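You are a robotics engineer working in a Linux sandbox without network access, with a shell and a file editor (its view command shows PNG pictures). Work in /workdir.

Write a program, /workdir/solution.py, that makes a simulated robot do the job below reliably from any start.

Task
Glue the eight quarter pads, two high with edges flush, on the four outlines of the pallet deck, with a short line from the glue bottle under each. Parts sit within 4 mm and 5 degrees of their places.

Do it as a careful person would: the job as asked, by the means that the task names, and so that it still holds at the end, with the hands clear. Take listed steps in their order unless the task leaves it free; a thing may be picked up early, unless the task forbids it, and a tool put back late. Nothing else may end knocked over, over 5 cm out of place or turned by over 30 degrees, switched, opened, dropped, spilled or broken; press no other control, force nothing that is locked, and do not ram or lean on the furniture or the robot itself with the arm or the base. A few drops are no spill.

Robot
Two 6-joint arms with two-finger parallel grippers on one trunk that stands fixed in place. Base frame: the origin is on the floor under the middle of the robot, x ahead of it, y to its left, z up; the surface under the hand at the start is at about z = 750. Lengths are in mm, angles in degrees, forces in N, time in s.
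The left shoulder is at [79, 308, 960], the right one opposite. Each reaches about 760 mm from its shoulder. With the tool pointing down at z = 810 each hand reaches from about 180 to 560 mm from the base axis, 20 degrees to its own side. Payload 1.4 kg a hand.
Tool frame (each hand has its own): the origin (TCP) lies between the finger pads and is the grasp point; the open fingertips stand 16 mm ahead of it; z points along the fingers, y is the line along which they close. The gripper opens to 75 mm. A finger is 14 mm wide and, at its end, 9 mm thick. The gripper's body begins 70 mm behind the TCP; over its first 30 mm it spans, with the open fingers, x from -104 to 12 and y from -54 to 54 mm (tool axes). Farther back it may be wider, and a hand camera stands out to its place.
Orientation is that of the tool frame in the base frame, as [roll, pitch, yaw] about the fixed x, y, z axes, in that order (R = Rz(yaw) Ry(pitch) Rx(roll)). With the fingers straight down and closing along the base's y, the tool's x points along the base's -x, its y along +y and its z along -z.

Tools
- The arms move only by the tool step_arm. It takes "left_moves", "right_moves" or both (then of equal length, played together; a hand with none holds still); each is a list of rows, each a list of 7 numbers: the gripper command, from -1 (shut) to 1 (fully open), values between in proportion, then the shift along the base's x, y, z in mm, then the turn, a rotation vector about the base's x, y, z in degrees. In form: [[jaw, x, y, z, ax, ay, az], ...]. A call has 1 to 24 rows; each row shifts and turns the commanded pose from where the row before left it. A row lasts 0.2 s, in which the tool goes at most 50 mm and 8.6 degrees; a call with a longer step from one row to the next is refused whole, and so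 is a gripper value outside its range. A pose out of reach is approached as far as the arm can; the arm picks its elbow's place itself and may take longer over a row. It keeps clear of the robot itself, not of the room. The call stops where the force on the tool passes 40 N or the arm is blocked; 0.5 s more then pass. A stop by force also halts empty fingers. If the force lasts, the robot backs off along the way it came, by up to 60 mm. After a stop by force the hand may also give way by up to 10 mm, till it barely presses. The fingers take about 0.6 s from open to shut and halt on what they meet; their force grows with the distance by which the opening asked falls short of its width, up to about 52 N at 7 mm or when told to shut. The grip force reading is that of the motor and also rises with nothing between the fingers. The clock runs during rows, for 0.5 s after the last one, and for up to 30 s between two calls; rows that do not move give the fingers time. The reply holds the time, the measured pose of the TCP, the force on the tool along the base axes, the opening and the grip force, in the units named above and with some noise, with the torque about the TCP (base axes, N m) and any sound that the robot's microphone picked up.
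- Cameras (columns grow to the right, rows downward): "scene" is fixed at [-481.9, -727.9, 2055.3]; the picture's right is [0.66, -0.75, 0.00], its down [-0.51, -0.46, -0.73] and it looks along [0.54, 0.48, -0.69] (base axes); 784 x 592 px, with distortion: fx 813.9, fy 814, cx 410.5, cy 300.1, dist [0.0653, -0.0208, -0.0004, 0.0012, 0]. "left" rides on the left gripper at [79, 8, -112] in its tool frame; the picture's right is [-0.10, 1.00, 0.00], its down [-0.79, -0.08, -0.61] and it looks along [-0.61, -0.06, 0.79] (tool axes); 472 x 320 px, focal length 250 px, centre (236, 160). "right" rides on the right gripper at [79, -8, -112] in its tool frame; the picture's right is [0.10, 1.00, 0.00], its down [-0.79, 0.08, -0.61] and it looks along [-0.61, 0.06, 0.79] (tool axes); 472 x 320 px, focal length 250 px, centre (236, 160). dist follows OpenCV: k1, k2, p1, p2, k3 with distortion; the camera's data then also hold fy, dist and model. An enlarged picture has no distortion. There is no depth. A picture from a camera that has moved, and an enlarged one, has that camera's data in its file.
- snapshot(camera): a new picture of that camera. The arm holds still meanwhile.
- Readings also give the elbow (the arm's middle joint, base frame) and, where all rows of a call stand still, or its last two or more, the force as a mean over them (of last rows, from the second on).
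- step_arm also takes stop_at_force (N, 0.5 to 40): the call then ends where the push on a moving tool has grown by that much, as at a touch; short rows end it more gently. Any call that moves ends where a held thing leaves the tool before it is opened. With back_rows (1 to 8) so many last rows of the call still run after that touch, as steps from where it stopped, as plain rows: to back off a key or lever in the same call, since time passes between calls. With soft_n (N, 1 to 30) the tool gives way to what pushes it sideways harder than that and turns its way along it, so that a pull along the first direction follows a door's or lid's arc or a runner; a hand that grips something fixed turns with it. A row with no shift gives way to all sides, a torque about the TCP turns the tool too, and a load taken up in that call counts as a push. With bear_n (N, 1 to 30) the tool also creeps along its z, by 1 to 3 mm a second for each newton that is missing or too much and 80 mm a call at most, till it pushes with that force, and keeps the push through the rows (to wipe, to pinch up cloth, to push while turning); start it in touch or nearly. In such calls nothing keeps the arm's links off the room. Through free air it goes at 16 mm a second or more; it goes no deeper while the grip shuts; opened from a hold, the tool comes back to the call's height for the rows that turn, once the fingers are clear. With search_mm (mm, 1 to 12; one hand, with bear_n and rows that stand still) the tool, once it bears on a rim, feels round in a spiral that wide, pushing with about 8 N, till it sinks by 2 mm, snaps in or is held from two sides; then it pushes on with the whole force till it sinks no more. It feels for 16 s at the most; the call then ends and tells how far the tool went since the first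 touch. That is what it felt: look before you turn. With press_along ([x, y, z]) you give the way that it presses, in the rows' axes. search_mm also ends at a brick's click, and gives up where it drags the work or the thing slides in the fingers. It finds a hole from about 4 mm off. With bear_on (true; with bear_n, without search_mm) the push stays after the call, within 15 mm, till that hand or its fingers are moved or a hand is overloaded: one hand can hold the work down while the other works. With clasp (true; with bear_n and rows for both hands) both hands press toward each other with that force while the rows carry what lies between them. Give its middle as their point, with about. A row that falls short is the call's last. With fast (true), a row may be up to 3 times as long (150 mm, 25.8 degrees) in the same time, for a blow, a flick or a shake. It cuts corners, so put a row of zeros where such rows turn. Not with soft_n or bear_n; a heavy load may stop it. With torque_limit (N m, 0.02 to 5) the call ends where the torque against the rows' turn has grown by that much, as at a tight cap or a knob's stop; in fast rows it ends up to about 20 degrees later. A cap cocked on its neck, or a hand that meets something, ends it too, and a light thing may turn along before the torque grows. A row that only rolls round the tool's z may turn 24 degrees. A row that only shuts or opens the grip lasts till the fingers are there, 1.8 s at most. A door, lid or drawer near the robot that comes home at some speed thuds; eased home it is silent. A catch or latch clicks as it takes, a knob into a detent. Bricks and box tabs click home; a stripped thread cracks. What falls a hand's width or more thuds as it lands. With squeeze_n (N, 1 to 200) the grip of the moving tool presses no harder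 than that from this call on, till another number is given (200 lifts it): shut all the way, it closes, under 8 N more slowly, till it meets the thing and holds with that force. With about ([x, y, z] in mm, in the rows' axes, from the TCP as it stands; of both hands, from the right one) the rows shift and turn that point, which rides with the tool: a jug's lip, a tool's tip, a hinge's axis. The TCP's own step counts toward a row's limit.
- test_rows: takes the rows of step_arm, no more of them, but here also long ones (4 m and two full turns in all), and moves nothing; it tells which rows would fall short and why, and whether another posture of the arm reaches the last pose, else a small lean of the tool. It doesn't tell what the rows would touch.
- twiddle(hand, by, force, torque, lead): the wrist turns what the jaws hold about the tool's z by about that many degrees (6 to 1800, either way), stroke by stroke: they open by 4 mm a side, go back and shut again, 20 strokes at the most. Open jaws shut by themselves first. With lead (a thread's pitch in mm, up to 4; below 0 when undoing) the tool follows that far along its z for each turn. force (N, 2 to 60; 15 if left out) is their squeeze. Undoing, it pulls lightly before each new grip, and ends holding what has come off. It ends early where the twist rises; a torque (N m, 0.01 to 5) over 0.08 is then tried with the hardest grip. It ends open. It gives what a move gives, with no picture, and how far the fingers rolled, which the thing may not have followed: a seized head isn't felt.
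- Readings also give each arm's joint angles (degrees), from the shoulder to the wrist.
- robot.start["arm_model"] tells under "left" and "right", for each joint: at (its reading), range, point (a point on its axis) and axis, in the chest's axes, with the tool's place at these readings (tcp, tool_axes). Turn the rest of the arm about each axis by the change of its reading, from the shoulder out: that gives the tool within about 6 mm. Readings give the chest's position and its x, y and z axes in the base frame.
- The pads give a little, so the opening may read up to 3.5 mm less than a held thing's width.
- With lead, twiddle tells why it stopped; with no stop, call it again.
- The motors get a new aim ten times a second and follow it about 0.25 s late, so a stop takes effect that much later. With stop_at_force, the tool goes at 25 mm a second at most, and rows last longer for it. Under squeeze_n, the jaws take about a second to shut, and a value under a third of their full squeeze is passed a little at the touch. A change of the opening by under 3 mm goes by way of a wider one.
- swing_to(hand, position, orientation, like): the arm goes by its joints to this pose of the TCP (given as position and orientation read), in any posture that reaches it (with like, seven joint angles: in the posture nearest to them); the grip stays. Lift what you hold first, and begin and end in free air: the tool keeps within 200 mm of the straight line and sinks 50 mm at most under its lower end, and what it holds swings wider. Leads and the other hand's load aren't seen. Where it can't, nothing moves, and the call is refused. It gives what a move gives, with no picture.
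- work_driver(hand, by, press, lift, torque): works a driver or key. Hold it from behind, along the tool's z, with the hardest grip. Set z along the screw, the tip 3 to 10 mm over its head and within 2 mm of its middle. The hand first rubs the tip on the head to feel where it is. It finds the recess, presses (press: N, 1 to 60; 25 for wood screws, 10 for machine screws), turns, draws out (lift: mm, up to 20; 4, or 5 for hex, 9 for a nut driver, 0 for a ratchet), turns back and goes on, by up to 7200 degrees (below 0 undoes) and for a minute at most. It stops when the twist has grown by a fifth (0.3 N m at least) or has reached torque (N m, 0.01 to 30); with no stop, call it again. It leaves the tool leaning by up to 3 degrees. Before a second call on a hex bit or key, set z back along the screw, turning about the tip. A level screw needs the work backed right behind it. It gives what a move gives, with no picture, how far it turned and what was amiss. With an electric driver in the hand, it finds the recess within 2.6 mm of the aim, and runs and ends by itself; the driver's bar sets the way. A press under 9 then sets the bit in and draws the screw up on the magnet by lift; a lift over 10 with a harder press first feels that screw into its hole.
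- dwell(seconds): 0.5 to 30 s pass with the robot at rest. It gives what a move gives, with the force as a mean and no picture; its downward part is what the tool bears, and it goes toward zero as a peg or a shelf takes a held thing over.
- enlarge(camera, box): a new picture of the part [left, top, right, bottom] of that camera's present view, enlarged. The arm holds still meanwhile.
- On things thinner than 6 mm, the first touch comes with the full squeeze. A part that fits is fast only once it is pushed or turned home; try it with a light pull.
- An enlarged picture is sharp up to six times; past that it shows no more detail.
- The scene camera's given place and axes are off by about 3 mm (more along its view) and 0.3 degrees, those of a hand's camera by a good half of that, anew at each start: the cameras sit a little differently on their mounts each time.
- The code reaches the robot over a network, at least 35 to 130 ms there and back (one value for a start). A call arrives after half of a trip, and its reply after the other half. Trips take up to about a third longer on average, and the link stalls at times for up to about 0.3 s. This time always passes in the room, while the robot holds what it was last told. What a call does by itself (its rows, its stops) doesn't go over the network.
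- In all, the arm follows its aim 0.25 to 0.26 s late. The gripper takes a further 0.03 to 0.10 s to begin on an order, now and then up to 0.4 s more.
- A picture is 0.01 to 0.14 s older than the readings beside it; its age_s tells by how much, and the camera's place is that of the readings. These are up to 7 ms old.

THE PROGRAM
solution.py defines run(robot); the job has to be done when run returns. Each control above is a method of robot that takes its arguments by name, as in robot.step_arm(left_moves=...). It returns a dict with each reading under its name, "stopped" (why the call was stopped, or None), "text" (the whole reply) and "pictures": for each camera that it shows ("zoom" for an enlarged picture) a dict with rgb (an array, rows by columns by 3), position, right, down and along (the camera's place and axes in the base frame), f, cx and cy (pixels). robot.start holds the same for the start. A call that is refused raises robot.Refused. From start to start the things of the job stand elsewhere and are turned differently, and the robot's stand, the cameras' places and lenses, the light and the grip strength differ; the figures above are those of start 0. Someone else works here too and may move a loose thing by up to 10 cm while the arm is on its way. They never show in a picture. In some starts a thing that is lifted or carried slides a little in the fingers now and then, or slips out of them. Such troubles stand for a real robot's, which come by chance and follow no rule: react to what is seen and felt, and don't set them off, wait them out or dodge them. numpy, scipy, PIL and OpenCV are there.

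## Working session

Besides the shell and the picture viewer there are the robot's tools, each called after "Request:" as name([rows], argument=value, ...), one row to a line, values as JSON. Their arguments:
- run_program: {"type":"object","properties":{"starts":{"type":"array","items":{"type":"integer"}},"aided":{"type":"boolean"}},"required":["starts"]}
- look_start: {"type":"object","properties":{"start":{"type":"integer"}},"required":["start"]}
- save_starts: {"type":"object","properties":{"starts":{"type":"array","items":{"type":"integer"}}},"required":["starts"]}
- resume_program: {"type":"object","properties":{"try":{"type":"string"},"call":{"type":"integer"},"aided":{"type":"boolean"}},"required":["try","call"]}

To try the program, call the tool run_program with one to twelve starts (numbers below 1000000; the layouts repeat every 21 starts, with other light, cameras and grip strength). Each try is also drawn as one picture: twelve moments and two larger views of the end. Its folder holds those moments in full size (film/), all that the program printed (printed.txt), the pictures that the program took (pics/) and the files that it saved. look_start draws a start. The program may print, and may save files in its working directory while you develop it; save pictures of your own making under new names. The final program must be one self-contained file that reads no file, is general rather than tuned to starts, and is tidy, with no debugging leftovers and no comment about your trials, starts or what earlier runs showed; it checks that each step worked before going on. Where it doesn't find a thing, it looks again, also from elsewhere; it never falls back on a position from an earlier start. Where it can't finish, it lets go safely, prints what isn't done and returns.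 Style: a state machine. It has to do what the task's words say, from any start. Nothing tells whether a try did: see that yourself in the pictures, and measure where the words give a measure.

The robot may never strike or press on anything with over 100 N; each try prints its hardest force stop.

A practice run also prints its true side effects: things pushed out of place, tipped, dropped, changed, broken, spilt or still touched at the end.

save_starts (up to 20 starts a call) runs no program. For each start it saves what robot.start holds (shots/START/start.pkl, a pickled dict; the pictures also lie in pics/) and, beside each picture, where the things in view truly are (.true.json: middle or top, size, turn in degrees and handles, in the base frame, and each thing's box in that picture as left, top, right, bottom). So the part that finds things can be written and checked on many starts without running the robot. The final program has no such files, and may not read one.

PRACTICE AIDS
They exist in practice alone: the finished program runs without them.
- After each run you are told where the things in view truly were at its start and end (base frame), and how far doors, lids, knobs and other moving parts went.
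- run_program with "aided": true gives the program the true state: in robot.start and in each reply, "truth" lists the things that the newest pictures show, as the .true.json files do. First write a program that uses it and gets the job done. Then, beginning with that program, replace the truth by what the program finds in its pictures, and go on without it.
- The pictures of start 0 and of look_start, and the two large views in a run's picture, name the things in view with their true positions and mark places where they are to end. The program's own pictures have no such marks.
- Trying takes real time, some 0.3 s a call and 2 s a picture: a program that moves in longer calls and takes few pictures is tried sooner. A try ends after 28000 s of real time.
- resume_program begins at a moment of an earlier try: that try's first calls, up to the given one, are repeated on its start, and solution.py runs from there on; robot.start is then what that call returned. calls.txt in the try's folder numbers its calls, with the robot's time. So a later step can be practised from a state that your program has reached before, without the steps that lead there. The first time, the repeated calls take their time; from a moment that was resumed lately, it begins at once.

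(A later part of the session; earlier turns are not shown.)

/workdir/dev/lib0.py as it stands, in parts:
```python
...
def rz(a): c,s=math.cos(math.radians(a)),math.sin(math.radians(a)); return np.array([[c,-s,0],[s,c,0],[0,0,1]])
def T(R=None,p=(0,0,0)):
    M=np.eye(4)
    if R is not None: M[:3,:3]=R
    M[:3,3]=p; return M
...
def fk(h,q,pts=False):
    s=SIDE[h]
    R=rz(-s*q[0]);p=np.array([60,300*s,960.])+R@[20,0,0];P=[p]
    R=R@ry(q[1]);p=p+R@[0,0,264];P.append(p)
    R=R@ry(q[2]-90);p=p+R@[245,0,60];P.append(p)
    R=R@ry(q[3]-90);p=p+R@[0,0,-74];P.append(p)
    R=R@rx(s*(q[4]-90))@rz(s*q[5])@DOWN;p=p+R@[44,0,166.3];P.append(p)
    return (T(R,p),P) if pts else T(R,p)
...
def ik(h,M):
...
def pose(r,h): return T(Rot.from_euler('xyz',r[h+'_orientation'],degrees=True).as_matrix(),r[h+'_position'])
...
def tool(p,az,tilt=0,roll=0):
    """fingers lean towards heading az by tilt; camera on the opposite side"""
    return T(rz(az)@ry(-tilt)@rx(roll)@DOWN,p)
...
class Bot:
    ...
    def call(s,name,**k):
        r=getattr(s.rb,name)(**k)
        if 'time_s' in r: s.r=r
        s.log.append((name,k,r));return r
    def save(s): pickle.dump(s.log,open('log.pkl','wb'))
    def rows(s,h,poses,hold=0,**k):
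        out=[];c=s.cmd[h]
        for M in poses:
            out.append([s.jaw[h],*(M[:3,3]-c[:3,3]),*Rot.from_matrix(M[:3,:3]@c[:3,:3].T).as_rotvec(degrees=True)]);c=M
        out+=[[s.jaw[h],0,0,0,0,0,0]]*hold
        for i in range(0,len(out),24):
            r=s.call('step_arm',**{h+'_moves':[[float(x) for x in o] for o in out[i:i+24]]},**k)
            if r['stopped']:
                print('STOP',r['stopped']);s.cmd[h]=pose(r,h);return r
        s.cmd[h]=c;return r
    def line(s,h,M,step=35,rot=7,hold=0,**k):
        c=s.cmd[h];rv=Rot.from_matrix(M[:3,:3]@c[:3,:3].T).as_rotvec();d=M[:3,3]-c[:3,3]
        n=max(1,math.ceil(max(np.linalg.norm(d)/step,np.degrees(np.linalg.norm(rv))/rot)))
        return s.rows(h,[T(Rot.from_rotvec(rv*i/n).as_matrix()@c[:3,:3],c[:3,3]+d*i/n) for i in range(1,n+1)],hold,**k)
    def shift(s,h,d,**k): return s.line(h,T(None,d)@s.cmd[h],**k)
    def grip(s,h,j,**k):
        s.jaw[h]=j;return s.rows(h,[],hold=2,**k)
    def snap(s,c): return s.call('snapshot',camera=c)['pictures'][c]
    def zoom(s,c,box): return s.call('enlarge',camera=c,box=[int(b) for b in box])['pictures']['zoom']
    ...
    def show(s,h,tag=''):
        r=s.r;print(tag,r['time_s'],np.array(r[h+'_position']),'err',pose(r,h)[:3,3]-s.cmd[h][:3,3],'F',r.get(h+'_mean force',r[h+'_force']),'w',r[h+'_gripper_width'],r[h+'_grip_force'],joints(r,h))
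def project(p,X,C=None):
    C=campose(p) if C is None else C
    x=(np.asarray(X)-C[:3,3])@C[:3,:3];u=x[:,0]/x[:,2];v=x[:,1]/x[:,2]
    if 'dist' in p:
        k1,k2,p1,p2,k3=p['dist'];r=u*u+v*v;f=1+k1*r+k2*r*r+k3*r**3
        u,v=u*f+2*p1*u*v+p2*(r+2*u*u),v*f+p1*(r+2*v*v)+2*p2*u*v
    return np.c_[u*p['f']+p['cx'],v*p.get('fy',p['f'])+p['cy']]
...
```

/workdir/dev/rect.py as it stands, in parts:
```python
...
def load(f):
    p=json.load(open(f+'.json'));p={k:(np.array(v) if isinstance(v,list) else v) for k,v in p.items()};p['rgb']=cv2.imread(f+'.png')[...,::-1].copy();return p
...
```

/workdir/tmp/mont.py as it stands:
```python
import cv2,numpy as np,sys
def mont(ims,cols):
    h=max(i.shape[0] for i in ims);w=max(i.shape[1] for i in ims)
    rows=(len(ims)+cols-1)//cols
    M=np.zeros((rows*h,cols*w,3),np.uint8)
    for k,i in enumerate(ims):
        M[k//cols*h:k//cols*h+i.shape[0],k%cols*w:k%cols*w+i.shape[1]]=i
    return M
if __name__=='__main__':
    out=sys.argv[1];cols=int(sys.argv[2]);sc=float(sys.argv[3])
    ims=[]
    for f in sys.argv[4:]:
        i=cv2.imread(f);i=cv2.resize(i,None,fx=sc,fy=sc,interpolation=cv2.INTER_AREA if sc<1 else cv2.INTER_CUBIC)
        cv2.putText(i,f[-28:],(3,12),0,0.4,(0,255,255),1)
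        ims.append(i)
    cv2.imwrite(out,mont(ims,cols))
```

View /workdir/tmp/m.png

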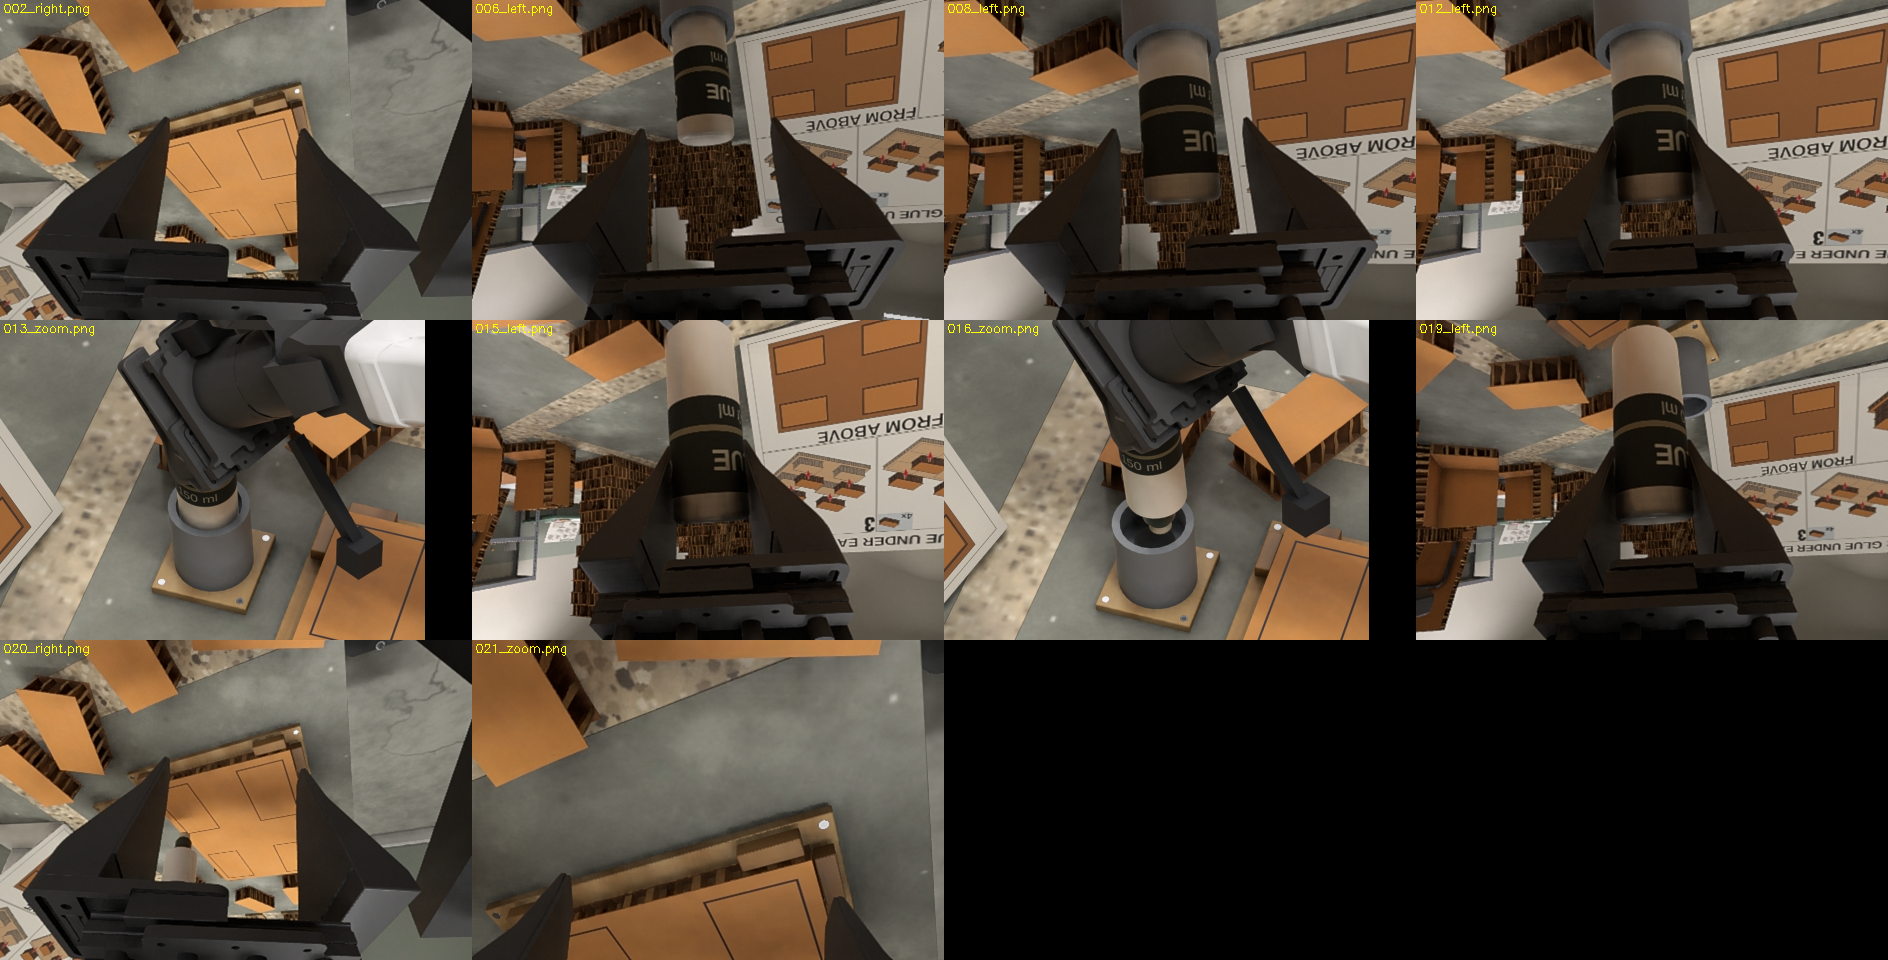

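```bash
cd /workdir; cat > solution.py <<'E'
import sys; sys.path.insert(0,'/workdir/dev')
from lib0 import *
def run(robot):
    b=Bot(robot);h='left'
    b.cmd[h]=tool([476,45,930],-27,45);b.cmd['right']=tool([330,-110,900],60,15)
    b.line('right',tool([380,-70,880],50,10))
    def z():
        p=b.snap('right');u=project(p,np.array([[476,40,780]]))[0]
        b.zoom('right',[u[0]-60,u[1]-40,u[0]+60,u[1]+40])
    b.line(h,tool([473,55,915],-27,45),hold=2);b.show(h)
    for i in range(9):
        b.shift(h,[0,0,-6],hold=2);b.show(h,'down')
        if i in(3,8): z()
    b.shift(h,[0,-50,0],step=6,hold=2);b.show(h,'stroke');z()
    b.shift(h,[0,0,100],step=20,hold=2);b.show(h,'up');z()
    b.shift(h,[-30,150,0],hold=2)
    for i in range(8):
        p=b.snap('right');u=project(p,np.array([[476,35,773]]))[0]
        b.zoom('right',[u[0]-60,u[1]-40,u[0]+60,u[1]+40])
        for j in range(1+i//2): b.call('dwell',seconds=30)
        print(b.r['time_s'])
    b.save()
E
```

```text
(no output)
```

Request:
resume_program(try="006_start1", call=15, aided=true)

```text
start 1: the program ran to its end; ended at 650 s after 58 calls; force stops 0; side effects: pl glue is still touched; picture: runs/007_start1/film.png
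truly, at the start (base frame, mm): quarter pad middle [310.0, -164.0, 765.0], turned -19.0 degrees; quarter pad middle [299.0, 409.0, 765.0], turned -85.0 degrees; quarter pad middle [423.0, -177.0, 765.0], turned -88.0 degrees; quarter pad middle [377.0, 374.0, 765.0], turned -86.0 degrees; quarter pad middle [534.0, -126.0, 765.0], turned -118.0 degrees; quarter pad middle [619.0, 269.0, 765.0], turned -87.0 degrees; quarter pad middle [637.0, -94.0, 765.0], turned 86.0 degrees; quarter pad middle [497.0, 416.0, 765.0], turned 115.0 degrees; short wall middle [314.0, 655.0, 808.0], turned -90.0 degrees; short wall middle [347.0, 655.0, 808.0], turned -90.0 degrees; white divider middle [380.0, 655.0, 800.0], turned -90.0 degrees; long wall middle [413.0, 655.0, 808.0], turned -90.0 degrees; long wall middle [446.0, 655.0, 808.0], turned -90.0 degrees; corner post middle [545.0, 590.0, 821.0], turned 180.0 degrees; corner protector middle [445.0, -452.0, 830.0], turned 10.0 degrees; pallet deck middle [415.0, 120.0, 765.0], turned -90.0 degrees
truly, at the end (base frame, mm): quarter pad middle [310.0, -164.0, 765.0], turned -19.0 degrees; quarter pad middle [299.0, 409.0, 765.0], turned -85.0 degrees; quarter pad middle [423.0, -177.0, 765.0], turned -88.0 degrees; quarter pad middle [377.0, 374.0, 765.0], turned -86.0 degrees; quarter pad middle [534.0, -126.0, 765.0], turned -118.0 degrees; quarter pad middle [619.0, 269.0, 765.0], turned -87.0 degrees; quarter pad middle [637.0, -94.0, 765.0], turned 86.0 degrees; quarter pad middle [497.0, 416.0, 765.0], turned 115.0 degrees; foam-tipped glue bottle middle [443.0, 181.0, 849.0], turned -88.0 degrees; pallet deck middle [415.0, 120.0, 765.0], turned -90.0 degrees; corner protector middle [445.0, -452.0, 830.0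], turned 10.0 degrees; leaflet middle [860.0, 198.0, 883.0], turned -103.0 degrees; corner post middle [545.0, 590.0, 821.0], turned 180.0 degrees
 19.4 [467.3  55.1 899.4] err [ -5.7   0.1 -15.6] F [4.09, -3.08, -1.39] w 41.0 11.2 [ 31.9  21.3 105.5  11.5  93.3   3.3]
down 20.6 [468.1  55.7 896.6] err [ -4.9   0.7 -12.4] F [1.8, -1.65, -0.44] w 41.0 10.9 [ 31.8  21.3 106.3  10.2  93.3   3.3]
down 21.8 [468.8  55.2 895.2] err [-4.2  0.2 -7.8] F [1.47, -1.25, 0.16] w 41.0 10.6 [ 31.8  21.3 107.1   8.8  93.3   3.3]
down 23.0 [468.3  55.4 891.7] err [-4.7  0.4 -5.3] F [0.53, -0.95, 0.45] w 41.0 11.4 [ 31.8  21.3 108.    7.6  93.3   3.3]
down 24.2 [468.4  55.5 888.8] err [-4.6  0.5 -2.2] F [-0.04, -0.59, 0.68] w 41.0 10.9 [ 31.8  21.5 108.8   6.2  93.3   3.3]
down 25.7 [470.1  54.7 886.1] err [-2.9 -0.3  1.1] F [0.33, -0.6, 1.69] w 41.0 11.3 [ 31.7  21.9 109.3   4.8  93.3   3.3]
down 26.9 [473.   53.  885.2] err [ 0.  -2.   6.2] F [-0.22, -0.31, 3.15] w 41.0 11.1 [ 31.7  22.1 109.8   2.9  93.3   3.3]
down 28.1 [475.9  51.3 884.7] err [ 2.9 -3.7 11.7] F [0.57, -0.47, 3.82] w 41.0 10.5 [ 31.7  22.3 110.3   1.   93.3   3.3]
down 29.3 [478.8  49.8 883.8] err [ 5.8 -5.2 16.8] F [-0.91, 0.26, 4.09] w 41.0 10.4 [ 31.7  22.7 110.6  -0.5  93.3   3.3]
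down 30.5 [481.   47.8 883.2] err [ 8.  -7.2 22.2] F [-1.18, 0.23, 5.18] w 41.0 10.2 [ 31.7  22.9 111.3  -2.6  93.3   3.3]
stroke 32.3 [486.5  33.1 882.9] err [13.5 28.1 21.9] F [-3.4, 3.2, 3.2] w 41.0 11.0 [ 33.7  25.1 108.5  -2.5  96.    4. ]
up 33.7 [471.7  37.5 886.9] err [ -1.3  32.5 -74.1] F [2.6, -1.2, -4.2] w 41.0 10.4 [ 34.1  24.  105.6   6.7  95.8   4.5]
66.7
97.5
159.0
220.4
312.4
404.4
527.0
649.6
```

```bash
cd /workdir; d=$(ls -d runs/* | tail -1); echo $d; cat $d/printed.txt; python3 tmp/mont.py tmp/m.png 4 0.8 $d/pics/*zoom.png
```

```text
runs/007_start1
 19.4 [467.3  55.1 899.4] err [ -5.7   0.1 -15.6] F [4.09, -3.08, -1.39] w 41.0 11.2 [ 31.9  21.3 105.5  11.5  93.3   3.3]
down 20.6 [468.1  55.7 896.6] err [ -4.9   0.7 -12.4] F [1.8, -1.65, -0.44] w 41.0 10.9 [ 31.8  21.3 106.3  10.2  93.3   3.3]
down 21.8 [468.8  55.2 895.2] err [-4.2  0.2 -7.8] F [1.47, -1.25, 0.16] w 41.0 10.6 [ 31.8  21.3 107.1   8.8  93.3   3.3]
down 23.0 [468.3  55.4 891.7] err [-4.7  0.4 -5.3] F [0.53, -0.95, 0.45] w 41.0 11.4 [ 31.8  21.3 108.    7.6  93.3   3.3]
down 24.2 [468.4  55.5 888.8] err [-4.6  0.5 -2.2] F [-0.04, -0.59, 0.68] w 41.0 10.9 [ 31.8  21.5 108.8   6.2  93.3   3.3]
down 25.7 [470.1  54.7 886.1] err [-2.9 -0.3  1.1] F [0.33, -0.6, 1.69] w 41.0 11.3 [ 31.7  21.9 109.3   4.8  93.3   3.3]
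down 26.9 [473.   53.  885.2] err [ 0.  -2.   6.2] F [-0.22, -0.31, 3.15] w 41.0 11.1 [ 31.7  22.1 109.8   2.9  93.3   3.3]
down 28.1 [475.9  51.3 884.7] err [ 2.9 -3.7 11.7] F [0.57, -0.47, 3.82] w 41.0 10.5 [ 31.7  22.3 110.3   1.   93.3   3.3]
down 29.3 [478.8  49.8 883.8] err [ 5.8 -5.2 16.8] F [-0.91, 0.26, 4.09] w 41.0 10.4 [ 31.7  22.7 110.6  -0.5  93.3   3.3]
down 30.5 [481.   47.8 883.2] err [ 8.  -7.2 22.2] F [-1.18, 0.23, 5.18] w 41.0 10.2 [ 31.7  22.9 111.3  -2.6  93.3   3.3]
stroke 32.3 [486.5  33.1 882.9] err [13.5 28.1 21.9] F [-3.4, 3.2, 3.2] w 41.0 11.0 [ 33.7  25.1 108.5  -2.5  96.    4. ]
up 33.7 [471.7  37.5 886.9] err [ -1.3  32.5 -74.1] F [2.6, -1.2, -4.2] w 41.0 10.4 [ 34.1  24.  105.6   6.7  95.8   4.5]
66.7
97.5
159.0
220.4
312.4
404.4
527.0
649.6
```

View /workdir/tmp/m.png

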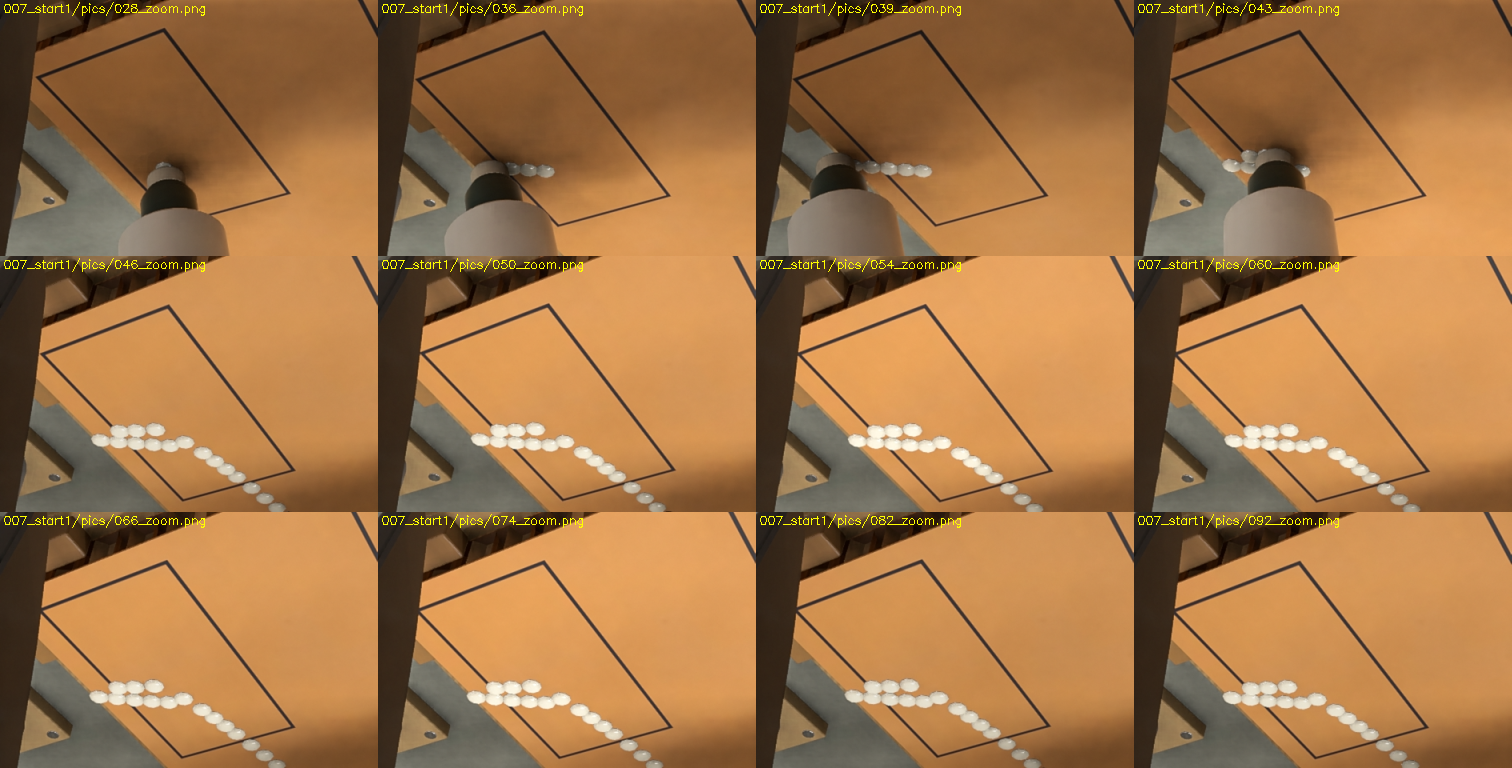

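```bash
cd /workdir; python3 - <<'E'
import pickle
log=pickle.load(open('runs/007_start1/log.pkl','rb'))
for n,k,r in log:
    if n=='step_arm' and 28<r['time_s']<40:
        print(len(k['left_moves']),k['left_moves'][0],r['time_s'],r['stopped'],r['left_position'],r['left_orientation'],[l for l in r['text'].split('\n') if not l.startswith(('left_','right_','chest','time'))])
    if 'truth' in r and n=='enlarge': print([t for t in r['truth'] if 'bottle' in t['name']])
E
sed -n 10,45p runs/007_start1/calls.txt
```

```text
[{'name': 'foam-tipped glue bottle', 'centre': [475.0, 53.0, 846.0], 'size': [42.0, 42.0, 142.0], 'yaw': -89.0, 'tilt': 12, 'foot_top_z': [771.0, 921.0]}]
3 [-1.0, 0.0, 0.0, -6.0, 0.0, 0.0, 0.0] 28.1 None [475.9, 51.3, 884.7] [-179.8, 46.4, 153.1] ["left joints allow a turn about the tool's z of: [30.0, -110.0]"]
3 [-1.0, 0.0, 0.0, -6.0, 0.0, 0.0, 0.0] 29.3 None [478.8, 49.8, 883.8] [-179.7, 47.3, 153.2] ["left joints allow a turn about the tool's z of: [40.0, -110.0]"]
3 [-1.0, 0.0, 0.0, -6.0, 0.0, 0.0, 0.0] 30.5 None [481.0, 47.8, 883.2] [-179.6, 48.5, 153.3] ["left joints allow a turn about the tool's z of: [80.0, -110.0]"]
[{'name': 'foam-tipped glue bottle', 'centre': [491.0, 43.0, 843.0], 'size': [42.0, 42.0, 142.0], 'yaw': -89.0, 'tilt': 16, 'foot_top_z': [767.0, 919.0]}]
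11 [-1.0, 0.0, -5.555555555555557, 0.0, 0.0, 0.0, 0.0] 32.3 None [486.5, 33.1, 882.9] [178.6, 49.2, 152.4] ['left hand out of reach, approached as far as the arm can: row 5 (row 5: the arm would meet the other arm; short by 6.0 mm and 0.0 degrees)', "left joints allow a turn about the tool's z of: [0.0, -110.0]"]
[{'name': 'foam-tipped glue bottle', 'centre': [499.0, 32.0, 842.0], 'size': [42.0, 42.0, 142.0], 'yaw': -88.0, 'tilt': 17, 'foot_top_z': [766.0, 918.0]}]
7 [-1.0, 0.0, 0.0, 20.0, 0.0, 0.0, 0.0] 33.7 None [471.7, 37.5, 886.9] [178.5, 43.9, 152.1] ['left hand out of reach, approached as far as the arm can: row 3 (row 3: the arm would meet the other arm; short by 21.0 mm and 0.0 degrees)', "left joints allow a turn about the tool's z of: [0.0, -110.0]"]
[{'name': 'foam-tipped glue bottle', 'centre': [480.0, 38.0, 844.0], 'size': [42.0, 42.0, 142.0], 'yaw': -88.0, 'tilt': 12, 'foot_top_z': [769.0, 919.0]}]
7 [-1.0, -6.0, 30.0, 0.0, 0.0, 0.0, 0.0] 35.9 None [436.8, 183.7, 888.7] [-179.5, 42.4, 153.9] ["left joints allow a turn about the tool's z of: [110.0, -130.0]"]
[{'name': 'foam-tipped glue bottle', 'centre': [442.0, 181.0, 846.0], 'size': [42.0, 42.0, 142.0], 'yaw': -88.0, 'tilt': 10, 'foot_top_z': [771.0, 921.0]}]
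[{'name': 'foam-tipped glue bottle', 'centre': [441.0, 182.0, 846.0], 'size': [42.0, 42.0, 142.0], 'yaw': -88.0, 'tilt': 10, 'foot_top_z': [771.0, 920.0]}]
[{'name': 'foam-tipped glue bottle', 'centre': [441.0, 182.0, 846.0], 'size': [42.0, 42.0, 142.0], 'yaw': -88.0, 'tilt': 10, 'foot_top_z': [771.0, 921.0]}]
[{'name': 'foam-tipped glue bottle', 'centre': [441.0, 182.0, 847.0], 'size': [42.0, 42.0, 142.0], 'yaw': -88.0, 'tilt': 10, 'foot_top_z': [772.0, 922.0]}]
[{'name': 'foam-tipped glue bottle', 'centre': [441.0, 182.0, 847.0], 'size': [42.0, 42.0, 142.0], 'yaw': -88.0, 'tilt': 10, 'foot_top_z': [773.0, 922.0]}]
[{'name': 'foam-tipped glue bottle', 'centre': [442.0, 181.0, 848.0], 'size': [42.0, 42.0, 142.0], 'yaw': -88.0, 'tilt': 10, 'foot_top_z': [773.0, 923.0]}]
[{'name': 'foam-tipped glue bottle', 'centre': [442.0, 181.0, 849.0], 'size': [42.0, 42.0, 142.0], 'yaw': -88.0, 'tilt': 11, 'foot_top_z': [774.0, 924.0]}]
[{'name': 'foam-tipped glue bottle', 'centre': [443.0, 181.0, 849.0], 'size': [42.0, 42.0, 142.0], 'yaw': -88.0, 'tilt': 11, 'foot_top_z': [774.0, 924.0]}]
10 12.7 s snapshot
11 12.8 s enlarge
12 15.1 s step_arm
13 15.3 s snapshot
14 15.4 s enlarge
15 17.2 s step_arm
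16 18.2 s step_arm
17 19.4 s step_arm
18 20.6 s step_arm
19 21.8 s step_arm
20 23.0 s step_arm
21 24.2 s step_arm
22 24.4 s snapshot
23 24.5 s enlarge
24 25.7 s step_arm
25 26.9 s step_arm
26 28.1 s step_arm
27 29.3 s step_arm
28 30.5 s step_arm
29 30.6 s snapshot
30 30.7 s enlarge
31 32.3 s step_arm
32 32.4 s snapshot
33 32.5 s enlarge
34 33.7 s step_arm
35 33.8 s snapshot
36 33.9 s enlarge
37 35.9 s step_arm
38 36.0 s snapshot
39 36.1 s enlarge
40 66.7 s dwell
41 66.8 s snapshot
42 67.0 s enlarge
43 97.5 s dwell
44 97.7 s snapshot
45 97.8 s enlarge
```

```bash
cd /workdir/dev; cat > an3.py <<'E'
from lib0 import *
import sys
def series(run,h,c0=None):
    log=pickle.load(open(f'../runs/{run}/log.pkl','rb'));c=pose(log[0][2],h) if c0 is None else c0;qp=ik(h,pose(log[0][2],h));out=[]
    for n,k,r in log:
        if n=='step_arm' and h+'_moves' in k:
            for m in k[h+'_moves']: c=T(Rot.from_rotvec(m[4:],degrees=True).as_matrix()@c[:3,:3],c[:3,3]+m[1:4])
            q=ik(h,pose(r,h));out.append((ik(h,c)-q,q-qp,q,np.array(r[h+'_force'])));qp=q
    return out
if __name__=='__main__':
  for run in('005_start1','005_start14'):
    o=series(run,'left');E=np.array([a[0] for a in o]);D=np.array([a[1] for a in o])
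    for j in range(6):
        print(run,j,'+',E[D[:,j]>1,j].round(2),'\n      -',E[D[:,j]<-1,j].round(2))
  for a in series('006_start1','left'): print(*a)
  for a in series('007_start1','left',tool([476,45,930],-27,45))[:10]: print(*a)
E
python3 an3.py
```

```text
005_start1 0 + [ 0.12  0.31  0.25 -0.24  0.11  0.17  0.18 -0.18  0.17] 
      - [-0.35 -0.4  -0.24 -0.18 -0.4  -0.47 -0.22 -0.18]
005_start1 1 + [0.61 0.3  0.71 0.77 0.4  0.87 0.75 0.6  0.81] 
      - [-0.95 -0.96 -0.9  -1.07 -1.03 -1.3  -0.93 -1.25 -0.9  -0.65 -0.87 -0.8 ]
005_start1 2 + [1.18 1.57 0.93 0.76 0.6  1.17 0.77 1.06 0.95 0.6  0.54 0.43] 
      - [ 0.13 -0.05 -0.24 -0.8   0.48 -0.32 -0.61 -0.43 -0.67]
005_start1 3 + [0.07 0.22 0.78 0.06 0.33 0.52 0.23 0.4 ] 
      - [-0.77 -1.2  -0.69 -0.53 -0.2  -0.93 -0.58 -0.79 -1.01 -0.63 -0.41 -0.43]
005_start1 4 + [ 0.49 -0.15  0.37  0.23] 
      - [-0.44 -0.32 -0.2  -0.3  -0.63]
005_start1 5 + [0.62 0.71 0.32 0.41 0.37 0.64 0.61 0.36 0.32 0.69 0.47] 
      - [-0.42 -0.55 -0.79 -0.22 -0.46 -0.58]
005_start14 0 + [ 0.14  0.23  0.04 -0.37  0.13] 
      - [-0.24 -0.27 -0.23 -0.44 -0.25 -0.36 -0.4  -0.39 -0.33]
005_start14 1 + [0.64 0.61 1.08 0.72 0.87 0.53 1.04] 
      - [-0.79 -0.72 -0.78  0.68 -0.9  -0.91 -0.98 -0.88 -1.14]
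005_start14 2 + [ 0.55 -0.16  0.21  0.15 -0.81  0.59  0.6   0.84  0.38  0.67] 
      - [-0.33 -0.92 -0.57 -1.05 -0.35 -0.72 -0.3  -0.98]
005_start14 3 + [0.53 0.51 0.73 0.33 0.45 0.22 0.79] 
      - [-0.22 -0.11  0.09 -0.05  0.1   0.65 -0.27 -0.32 -0.64 -0.05]
005_start14 4 + [ 0.26  0.55 -0.37] 
      - [ 0.13 -0.72 -0.42 -0.29]
005_start14 5 + [0.24 0.2  0.24 0.45 0.34 0.4  0.13] 
      - [-0.24 -0.37 -0.43 -0.46 -0.53 -0.43]
[ 0.38  0.28  0.37 -0.98  0.47  0.49] [ 47.45  -0.31  11.69 -56.34  -3.23  20.85] [ 23.83   5.42 111.82  18.11  87.56  -2.46] [-0.7  1.3  1.4]
[ 0.47  1.   -1.11  0.71  0.55  0.54] [  2.8   28.27 -28.9   -0.32   1.96   2.  ] [26.63 33.69 82.92 17.79 89.52 -0.47] [-7.7  4.6 -0.7]
[ 0.26  0.49 -0.13 -0.36  0.4   0.4 ] [  0.2   13.04 -12.42  -0.02   0.15   0.14] [26.83 46.73 70.5  17.78 89.67 -0.33] [-4.3  2.2 -0.8]
[ 0.23  0.53 -0.23 -0.2   0.3   0.3 ] [ 0.03 -0.03  0.1  -0.16  0.09  0.09] [26.86 46.69 70.59 17.61 89.76 -0.24] [-2.4  1.6  0.7]
[ 0.22  0.52 -0.21 -0.21  0.3   0.3 ] [ 0.01  0.01 -0.02  0.01  0.01  0.01] [26.87 46.7  70.57 17.62 89.77 -0.23] [-4.   1.9 -0.1]
[ 0.15 -1.45 -0.82 -0.32  0.31  0.33] [  0.07  -0.22 -13.84  16.77  -0.01  -0.04] [26.94 46.48 56.73 34.39 89.76 -0.27] [-1.8  1.1 -3.5]
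[ 0.38 -1.98  0.72 -1.51  0.69  0.7 ] [  5.15 -24.7   44.34 -19.34   3.42   3.45] [ 32.09  21.78 101.07  15.05  93.18   3.18] [ 3.6 -2.2 -0.4]
[-0.41 -1.94  0.64 -1.83 -0.23 -0.18] [-0.29 -0.69  4.49 -3.9   0.01 -0.  ] [ 31.9   21.24 105.47  11.51  93.4    3.35] [ 3.7 -2.6 -1.2]
[-0.27 -1.54  0.66 -1.83 -0.13 -0.12] [-0.14  0.1   0.78 -1.28 -0.11 -0.05] [ 31.75  21.34 106.24  10.22  93.29   3.3 ] [ 2.7 -2.2 -0.6]
[-0.3  -1.01  0.71 -1.82 -0.18 -0.11] [ 0.03 -0.01  0.7  -1.29  0.05 -0.01] [ 31.78  21.32 106.95   8.93  93.35   3.29] [ 1.5 -0.9 -0.5]
[-0.3  -0.53  0.49 -1.78 -0.16 -0.17] [ 0.    0.07  0.96 -1.32 -0.01  0.06] [ 31.78  21.39 107.9    7.61  93.33   3.34] [ 0.7 -0.3  1. ]
[-0.29 -0.04  0.35 -1.72 -0.18 -0.14] [-0.01  0.09  0.84 -1.33  0.02 -0.03] [ 31.77  21.48 108.74   6.28  93.35   3.32] [ 0.3 -0.3  0.8]
[-0.25  0.21  0.48 -1.5  -0.16 -0.16] [-0.03  0.35  0.54 -1.5  -0.02  0.01] [ 31.74  21.84 109.28   4.78  93.33   3.33] [0.  0.2 1.3]
[-0.21  0.58  0.58 -0.86 -0.07 -0.13] [-0.04  0.26  0.54 -1.91 -0.09 -0.02] [ 31.7   22.09 109.83   2.87  93.24   3.31] [-1.4  0.9  1.3]
[-0.22  0.99  0.71 -0.3  -0.11 -0.14] [ 0.    0.25  0.47 -1.82  0.04  0.01] [ 31.7   22.34 110.3    1.05  93.28   3.31] [-0.8 -0.3  4.2]
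[-0.19  1.3   1.    0.   -0.11 -0.14] [-0.03  0.37  0.29 -1.56  0.01 -0.01] [ 31.68  22.71 110.59  -0.51  93.28   3.31] [-0.5 -0.2  4.3]
[-0.29  1.81  0.86  0.83 -0.23 -0.19] [ 0.1   0.19  0.69 -2.08  0.12  0.06] [ 31.77  22.9  111.28  -2.6   93.4    3.37] [-0.3 -0.4  5.1]
```

```bash
cd /workdir; cat >> dev/lib0.py <<'E'
DB=np.array([.25,.75,.55,.35,.3,.35]);KP=np.array([80,80,80,10,10,10.])
def jac(h,q,pt=np.zeros(3)):
    f=lambda q:(fk(h,q)@np.r_[pt,1])[:3]
    return np.array([(f(q+np.eye(6)[j]*.01)-f(q))/np.radians(.01) for j in range(6)]).T/1000
def bias(h,q,F,pt=np.zeros(3)): return np.degrees(jac(h,q,pt).T@np.array(F,float)/KP)
def glide(b,h,M,F=(0,0,0),pt=np.zeros(3),step=6,hold=1,start=None,**k):
    """straight line with friction and load feed-forward; F is the force that the hand exerts"""
    c=pose(b.r,h) if start is None else start;rv=Rot.from_matrix(M[:3,:3]@c[:3,:3].T).as_rotvec();d=M[:3,3]-c[:3,3]
    n=max(1,math.ceil(max(np.linalg.norm(d)/step,np.degrees(np.linalg.norm(rv))/(step/5))))
    qs=[ik(h,T(Rot.from_rotvec(rv*i/n).as_matrix()@c[:3,:3],c[:3,3]+d*i/n)) for i in range(n+1)]
    out=[fk(h,qs[i]+bias(h,qs[i],F,pt)+DB*np.tanh((qs[i]-qs[i-1])/.05)) for i in range(1,n+1)]
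    r=b.rows(h,out,hold,**k)
    if 'out of reach' in r['text']: print('SHORT',[l for l in r['text'].split('\n') if 'out of reach' in l]);b.cmd[h]=pose(r,h)
    e=pose(r,h);print('   glide',r['time_s'],'err',e[:3,3]-M[:3,3],'qerr',ik(h,e)-qs[-1],'F',r[h+'_force'],'w',r[h+'_gripper_width'])
    return r
def seen(r,name): return [(t['centre'],t['yaw'],t['tilt']) for t in r.get('truth',[]) if name in t['name']]
E
cat > solution.py <<'E'
import sys; sys.path.insert(0,'/workdir/dev')
from lib0 import *
def run(robot):
    b=Bot(robot)
    for h,c,az,d,op in(('right',(637,-94),19.6,(-10,-90,0),-.3),('left',(619,269),-3,(-30,60,0),-1)):
        b.jaw[h]=op
        b.line(h,tool([c[0]-150,c[1]-150*np.tan(np.radians(az)),900],az,35))
        P=tool([c[0]-9,c[1],796+20],az,35);b.line(h,P);b.snap(h)
        P=tool([c[0]-9,c[1],796],az,35);glide(b,h,P)
        glide(b,h,P,F=(0,0,-4));b.snap(h)
        P2=T(None,d)@P
        glide(b,h,P2,F=(0,0,-4),start=P);b.snap(h)
        glide(b,h,T(None,(0,0,60))@P2,step=20)
        b.snap('scene');print([p for p in seen(b.log[-1][2],'pad') if p[0][0]>560])
        b.jaw[h]=1
        if h=='right': b.line(h,tool([250,-400,1000],-20))
    h='left';W=(0,0,1.7)
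    G=tool([592,28,878],-27,45)
    b.line(h,tool([500,200,960],-27,45))
    b.line(h,G@T(None,[0,0,-70]))
    glide(b,h,G,step=12)
    b.grip(h,-1);b.show(h,'gripped');b.snap(h)
    glide(b,h,T(None,[0,0,75])@G,F=W,step=10);b.snap(h)
    b.snap('scene');print(seen(b.log[-1][2],'bottle'))
    for x,y in((476.5,32),(353.5,32),(476.5,208),(353.5,208)):
        az=np.degrees(np.arctan2(y-300,x-60))
        S=lambda dy,z:tool(np.array([x,y+dy,883+z])+rz(az)@[-3,0,0],az,45)
        glide(b,h,S(25,40),F=W,step=25)
        glide(b,h,S(25,8),F=W,step=10)
        glide(b,h,S(25,-3),F=(0,0,.7),step=4)
        glide(b,h,S(-25,-3),F=(0,0,.7),step=6,start=S(25,-3))
        glide(b,h,S(-25,40),F=W,step=12);b.snap(h)
        b.snap('scene');print(seen(b.log[-1][2],'bottle'))
    glide(b,h,tool([450,120,955],-27,45),F=W,step=25)
    glide(b,h,T(None,[0,0,75])@G,F=W,step=20);b.snap(h)
    glide(b,h,T(None,[0,0,30])@G,F=W,step=8)
    glide(b,h,G,F=W,step=6)
    glide(b,h,G,step=6)
    b.grip(h,1);b.line(h,G@T(None,[0,0,-70]))
    b.line(h,tool([430,150,960],-27,0));b.snap(h)
    b.snap('scene');print(seen(b.log[-1][2],'bottle'))
    print(b.cmd)
    b.save()
E
```

```text
(no output)
```

Request:
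run_program(starts=[1], aided=true)

```text
start 1: the program crashed; ended at 11 s after 9 calls; force stops 0; side effects: pl pad7 is still touched; picture: runs/008_start1/film.png
truly, at the start (base frame, mm): quarter pad middle [310.0, -164.0, 765.0], turned -19.0 degrees; quarter pad middle [299.0, 409.0, 765.0], turned -85.0 degrees; quarter pad middle [423.0, -177.0, 765.0], turned -88.0 degrees; quarter pad middle [377.0, 374.0, 765.0], turned -86.0 degrees; quarter pad middle [534.0, -126.0, 765.0], turned -118.0 degrees; quarter pad middle [619.0, 269.0, 765.0], turned -87.0 degrees; quarter pad middle [637.0, -94.0, 765.0], turned 86.0 degrees; quarter pad middle [497.0, 416.0, 765.0], turned 115.0 degrees; short wall middle [314.0, 655.0, 808.0], turned -90.0 degrees; short wall middle [347.0, 655.0, 808.0], turned -90.0 degrees; white divider middle [380.0, 655.0, 800.0], turned -90.0 degrees; long wall middle [413.0, 655.0, 808.0], turned -90.0 degrees; long wall middle [446.0, 655.0, 808.0], turned -90.0 degrees; corner post middle [545.0, 590.0, 821.0], turned 180.0 degrees; corner protector middle [445.0, -452.0, 830.0], turned 10.0 degrees; pallet deck middle [415.0, 120.0, 765.0], turned -90.0 degrees
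truly, at the end (base frame, mm): quarter pad middle [310.0, -164.0, 765.0], turned -19.0 degrees; quarter pad middle [299.0, 409.0, 765.0], turned -85.0 degrees; quarter pad middle [423.0, -177.0, 765.0], turned -88.0 degrees; quarter pad middle [377.0, 374.0, 765.0], turned -86.0 degrees; quarter pad middle [534.0, -126.0, 765.0], turned -118.0 degrees; quarter pad middle [619.0, 269.0, 765.0], turned -87.0 degrees; quarter pad middle [626.0, -138.0, 765.0], turned 87.0 degrees; quarter pad middle [497.0, 416.0, 765.0], turned 115.0 degrees; foam-tipped glue bottle middle [595.0, 30.0, 839.0], turned -90.0 degrees; short wall middle [314.0, 655.0, 808.0], turned -90.0 degrees; short wall middle [347.0, 655.0, 808.0], turned -90.0 degrees; white divider middle [380.0, 655.0, 800.0], turned -90.0 degrees; long wall middle [413.0, 655.0, 808.0], turned -90.0 degrees; long wall middle [446.0, 655.0, 808.0], turned -90.0 degrees; pallet deck middle [415.0, 120.0, 765.0], turned -90.0 degrees; corner post middle [545.0, 590.0, 821.0], turned 180.0 degrees
   glide 5.1 err [0.9 1.1 9.4] qerr [ 0.11 -1.    0.01  0.38  0.17  0.09] F [-5.1, -1.6, 5.0] w 26.0
   glide 6.3 err [0.6 0.7 8.1] qerr [-0.03 -0.81 -0.13  0.54 -0.26  0.05] F [-6.4, -1.6, 6.9] w 26.0
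   glide 10.4 err [ 3.8 22.7  8.3] qerr [ 1.06 -0.23 -0.38 -1.66 -3.42  1.35] F [-0.7, 4.1, 3.5] w 26.3
Traceback (most recent call last):
  File "solution.py", line 13, in run
    glide(b,h,T(None,(0,0,60))@P2,step=20)
    ~~~~~^^^^^^^^^^^^^^^^^^^^^^^^^^^^^^^^^
  File "/workdir/dev/lib0.py", line 107, in glide
    r=b.rows(h,out,hold,**k)
  File "/workdir/dev/lib0.py", line 64, in rows
    r=s.call('step_arm',**{h+'_moves':[[float(x) for x in o] for o in out[i:i+24]]},**k)
  File "/workdir/dev/lib0.py", line 54, in call
    r=getattr(s.rb,name)(**k)
Refused: row 1 steps farther than a row can; nothing moved
```

```bash
cd /workdir; d=$(ls -d runs/* | tail -1); echo $d; head -32 $d/printed.txt; tail -3 $d/calls.txt; python3 tmp/mont.py tmp/m.png 4 0.8 $(ls $d/pics/*left.png $d/pics/*right.png | grep -v 000_ | sed -n '1,5p;7p;10,14p')
```

```text
runs/008_start1
   glide 5.1 err [0.9 1.1 9.4] qerr [ 0.11 -1.    0.01  0.38  0.17  0.09] F [-5.1, -1.6, 5.0] w 26.0
   glide 6.3 err [0.6 0.7 8.1] qerr [-0.03 -0.81 -0.13  0.54 -0.26  0.05] F [-6.4, -1.6, 6.9] w 26.0
   glide 10.4 err [ 3.8 22.7  8.3] qerr [ 1.06 -0.23 -0.38 -1.66 -3.42  1.35] F [-0.7, 4.1, 3.5] w 26.3
Traceback (most recent call last):
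  File "solution.py", line 13, in run
    glide(b,h,T(None,(0,0,60))@P2,step=20)
    ~~~~~^^^^^^^^^^^^^^^^^^^^^^^^^^^^^^^^^
  File "/workdir/dev/lib0.py", line 107, in glide
    r=b.rows(h,out,hold,**k)
  File "/workdir/dev/lib0.py", line 64, in rows
    r=s.call('step_arm',**{h+'_moves':[[float(x) for x in o] for o in out[i:i+24]]},**k)
  File "/workdir/dev/lib0.py", line 54, in call
    r=getattr(s.rb,name)(**k)
Refused: row 1 steps farther than a row can; nothing moved
6 6.4 s snapshot
7 10.4 s step_arm
8 10.5 s snapshot
```

View /workdir/tmp/m.png

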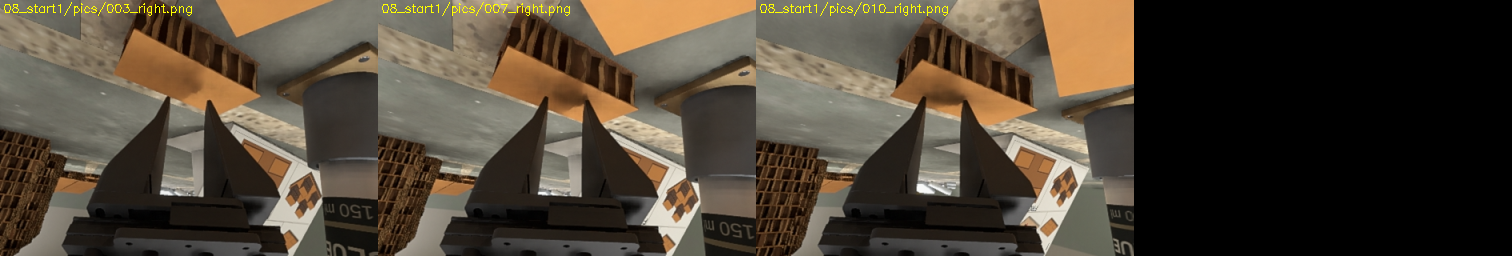

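```bash
cd /workdir; python3 - <<'E'
s=open('dev/lib0.py').read()
s=s.replace("""            out.append([s.jaw[h],*(M[:3,3]-c[:3,3]),*Rot.from_matrix(M[:3,:3]@c[:3,:3].T).as_rotvec(degrees=True)]);c=M
""","""            d=np.r_[M[:3,3]-c[:3,3],Rot.from_matrix(M[:3,:3]@c[:3,:3].T).as_rotvec(degrees=True)];c=M
            n=max(1,math.ceil(max(np.linalg.norm(d[:3])/48,np.linalg.norm(d[3:])/8.3)));out+=[[s.jaw[h],*(d/n)]]*n
""")
open('dev/lib0.py','w').write(s)
s=open('solution.py').read()
s=s.replace("P=tool([c[0]-9,c[1],796],az,35)","P=tool([c[0]-9,c[1],802 if h=='right' else 795],az,35)").replace("F=(0,0,-4)","F=(0,0,-2)")
open('solution.py','w').write(s)
E
```

```text
(no output)
```

Request:
run_program(starts=[1], aided=true)

```text
start 1: the program ran to its end; ended at 91 s after 68 calls; force stops 0; side effects: none; picture: runs/009_start1/film.png
truly, at the start (base frame, mm): quarter pad middle [310.0, -164.0, 765.0], turned -19.0 degrees; quarter pad middle [299.0, 409.0, 765.0], turned -85.0 degrees; quarter pad middle [423.0, -177.0, 765.0], turned -88.0 degrees; quarter pad middle [377.0, 374.0, 765.0], turned -86.0 degrees; quarter pad middle [534.0, -126.0, 765.0], turned -118.0 degrees; quarter pad middle [619.0, 269.0, 765.0], turned -87.0 degrees; quarter pad middle [637.0, -94.0, 765.0], turned 86.0 degrees; quarter pad middle [497.0, 416.0, 765.0], turned 115.0 degrees; short wall middle [314.0, 655.0, 808.0], turned -90.0 degrees; short wall middle [347.0, 655.0, 808.0], turned -90.0 degrees; white divider middle [380.0, 655.0, 800.0], turned -90.0 degrees; long wall middle [413.0, 655.0, 808.0], turned -90.0 degrees; long wall middle [446.0, 655.0, 808.0], turned -90.0 degrees; corner post middle [545.0, 590.0, 821.0], turned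 180.0 degrees; corner protector middle [445.0, -452.0, 830.0], turned 10.0 degrees; pallet deck middle [415.0, 120.0, 765.0], turned -90.0 degrees
truly, at the end (base frame, mm): quarter pad middle [310.0, -164.0, 765.0], turned -19.0 degrees; quarter pad middle [299.0, 409.0, 765.0], turned -85.0 degrees; quarter pad middle [423.0, -177.0, 765.0], turned -88.0 degrees; quarter pad middle [377.0, 374.0, 765.0], turned -86.0 degrees; quarter pad middle [534.0, -126.0, 765.0], turned -118.0 degrees; quarter pad middle [602.0, 297.0, 765.0], turned -88.0 degrees; quarter pad middle [629.0, -136.0, 765.0], turned 87.0 degrees; quarter pad middle [497.0, 416.0, 765.0], turned 115.0 degrees; pallet deck middle [415.0, 120.0, 765.0], turned -90.0 degrees; foam-tipped glue bottle middle [593.0, 30.0, 839.0], turned -90.0 degrees; corner protector middle [445.0, -452.0, 830.0], turned 10.0 degrees; skew-cut single-ply offcut middle [572.0, -642.0, 925.0], turned 51.0 degrees; corner protector middle [622.0, -516.0, 830.0], turned 29.0 degrees; leaflet middle [860.0, 198.0, 883.0], turned -103.0 degrees
 49.5 err [0.22 0.58 0.3 ] qerr [-0.05 -0.04 -0.1   0.24  0.11  0.1 ] F [0.9, 0.2, 0.5] w 40.6
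   glide 51.0 err [ 2.02 -0.92  3.6 ] qerr [-0.06 -0.18 -0.59  0.47  0.09  0.11] F [0.0, 0.8, 2.6] w 40.6
   glide 53.5 err [4.02 0.18 3.9 ] qerr [-0.19 -0.22 -0.33 -0.14  0.44 -0.51] F [-1.6, 3.5, 0.6] w 40.6
   glide 55.1 err [ 1.72 -1.72  2.9 ] qerr [ 0.14 -0.1  -0.19 -0.4   0.31 -0.14] F [0.6, 0.0, -3.0] w 40.6
[([355.0, 10.0, 885.0], -105.0, 1)]
   glide 58.4 err [1.33 0.75 0.4 ] qerr [-0.03  0.1  -0.09 -0.23  0.24 -0.04] F [-3.3, 0.3, -1.8] w 40.6
   glide 60.0 err [ 1.23 -0.25  0.8 ] qerr [ 0.08  0.15 -0.39  0.23  0.19  0.09] F [0.3, -0.3, 0.7] w 40.6
   glide 61.4 err [0.53 0.85 2.4 ] qerr [-0.12 -0.27 -0.25  0.42 -0.02 -0.11] F [-0.5, 0.3, 2.8] w 40.6
   glide 64.0 err [3.83 1.45 2.3 ] qerr [-0.    0.12 -0.31 -0.48  0.7  -0.56] F [-2.9, 1.8, -0.3] w 40.6
   glide 65.7 err [3.03 0.05 2.1 ] qerr [ 0.05  0.13 -0.31 -0.4   0.39 -0.17] F [0.3, 0.7, -3.4] w 40.6
[([477.0, 186.0, 886.0], -75.0, 1)]
   glide 67.9 err [ 2.16 -0.6   3.1 ] qerr [ 0.1  -0.27 -0.11 -0.43  0.14  0.07] F [2.1, -1.5, -0.6] w 40.6
   glide 69.5 err [-0.64 -1.2  -0.5 ] qerr [ 0.41  0.14 -0.14  0.27  0.35  0.2 ] F [-0.3, 0.2, 0.9] w 40.6
   glide 70.9 err [ 2.16 -0.5   2.9 ] qerr [ 0.1  -0.17 -0.34 -0.01  0.16  0.04] F [-1.5, 0.0, 4.2] w 40.6
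   glide 73.5 err [3.86 0.9  3.  ] qerr [ 0.15 -0.03 -0.2  -0.6   1.01 -0.31] F [-2.2, 2.2, -0.5] w 40.6
   glide 75.1 err [ 2.66 -0.5   3.1 ] qerr [ 0.   -0.06 -0.3  -0.33  0.19 -0.12] F [-0.3, 0.7, -3.8] w 40.6
[([354.0, 185.0, 886.0], -80.0, 1)]
   glide 77.1 err [ 0.9 -1.9  0.6] qerr [ 0.24  0.    0.14 -0.65  0.14 -0.03] F [-4.3, 2.3, -2.6] w 40.6
   glide 79.7 err [ 2.3 -1.6  5.3] qerr [ 0.01  0.03 -0.82 -0.02 -0.18 -0.28] F [-5.9, 3.3, -3.5] w 40.6
   glide 82.1 err [ 1.2 -1.   4.9] qerr [ 0.   -0.2  -0.5   0.19 -0.18 -0.28] F [0.5, 0.3, 1.0] w 40.6
   glide 84.1 err [-0.1 -0.8  3.2] qerr [ 0.05 -0.49  0.42 -0.43 -0.15 -0.25] F [-2.1, 2.2, 0.0] w 40.6
   glide 85.0 err [0.4 1.5 0.9] qerr [-0.15 -0.14  0.04  0.1  -0.04 -0.04] F [-8.6, 4.1, -1.8] w 40.6
[([593.0, 30.0, 839.0], -90.0, 0)]
{'left': array([[ -0.89,   0.45,  -0.  , 430.  ],
       [  0.45,   0.89,   0.  , 150.  ],
       [  0.  ,   0.  ,  -1.  , 960.  ],
       [  0.  ,   0.  ,   0.  ,   1.  ]]), 'right': array([[  -0.94,    0.34,   -0.  ,  250.  ],
       [   0.34,    0.94,    0.  , -400.  ],
       [  -0.  ,    0.  ,   -1.  , 1000.  ],
       [   0.  ,    0.  ,    0.  ,    1.  ]])}
```

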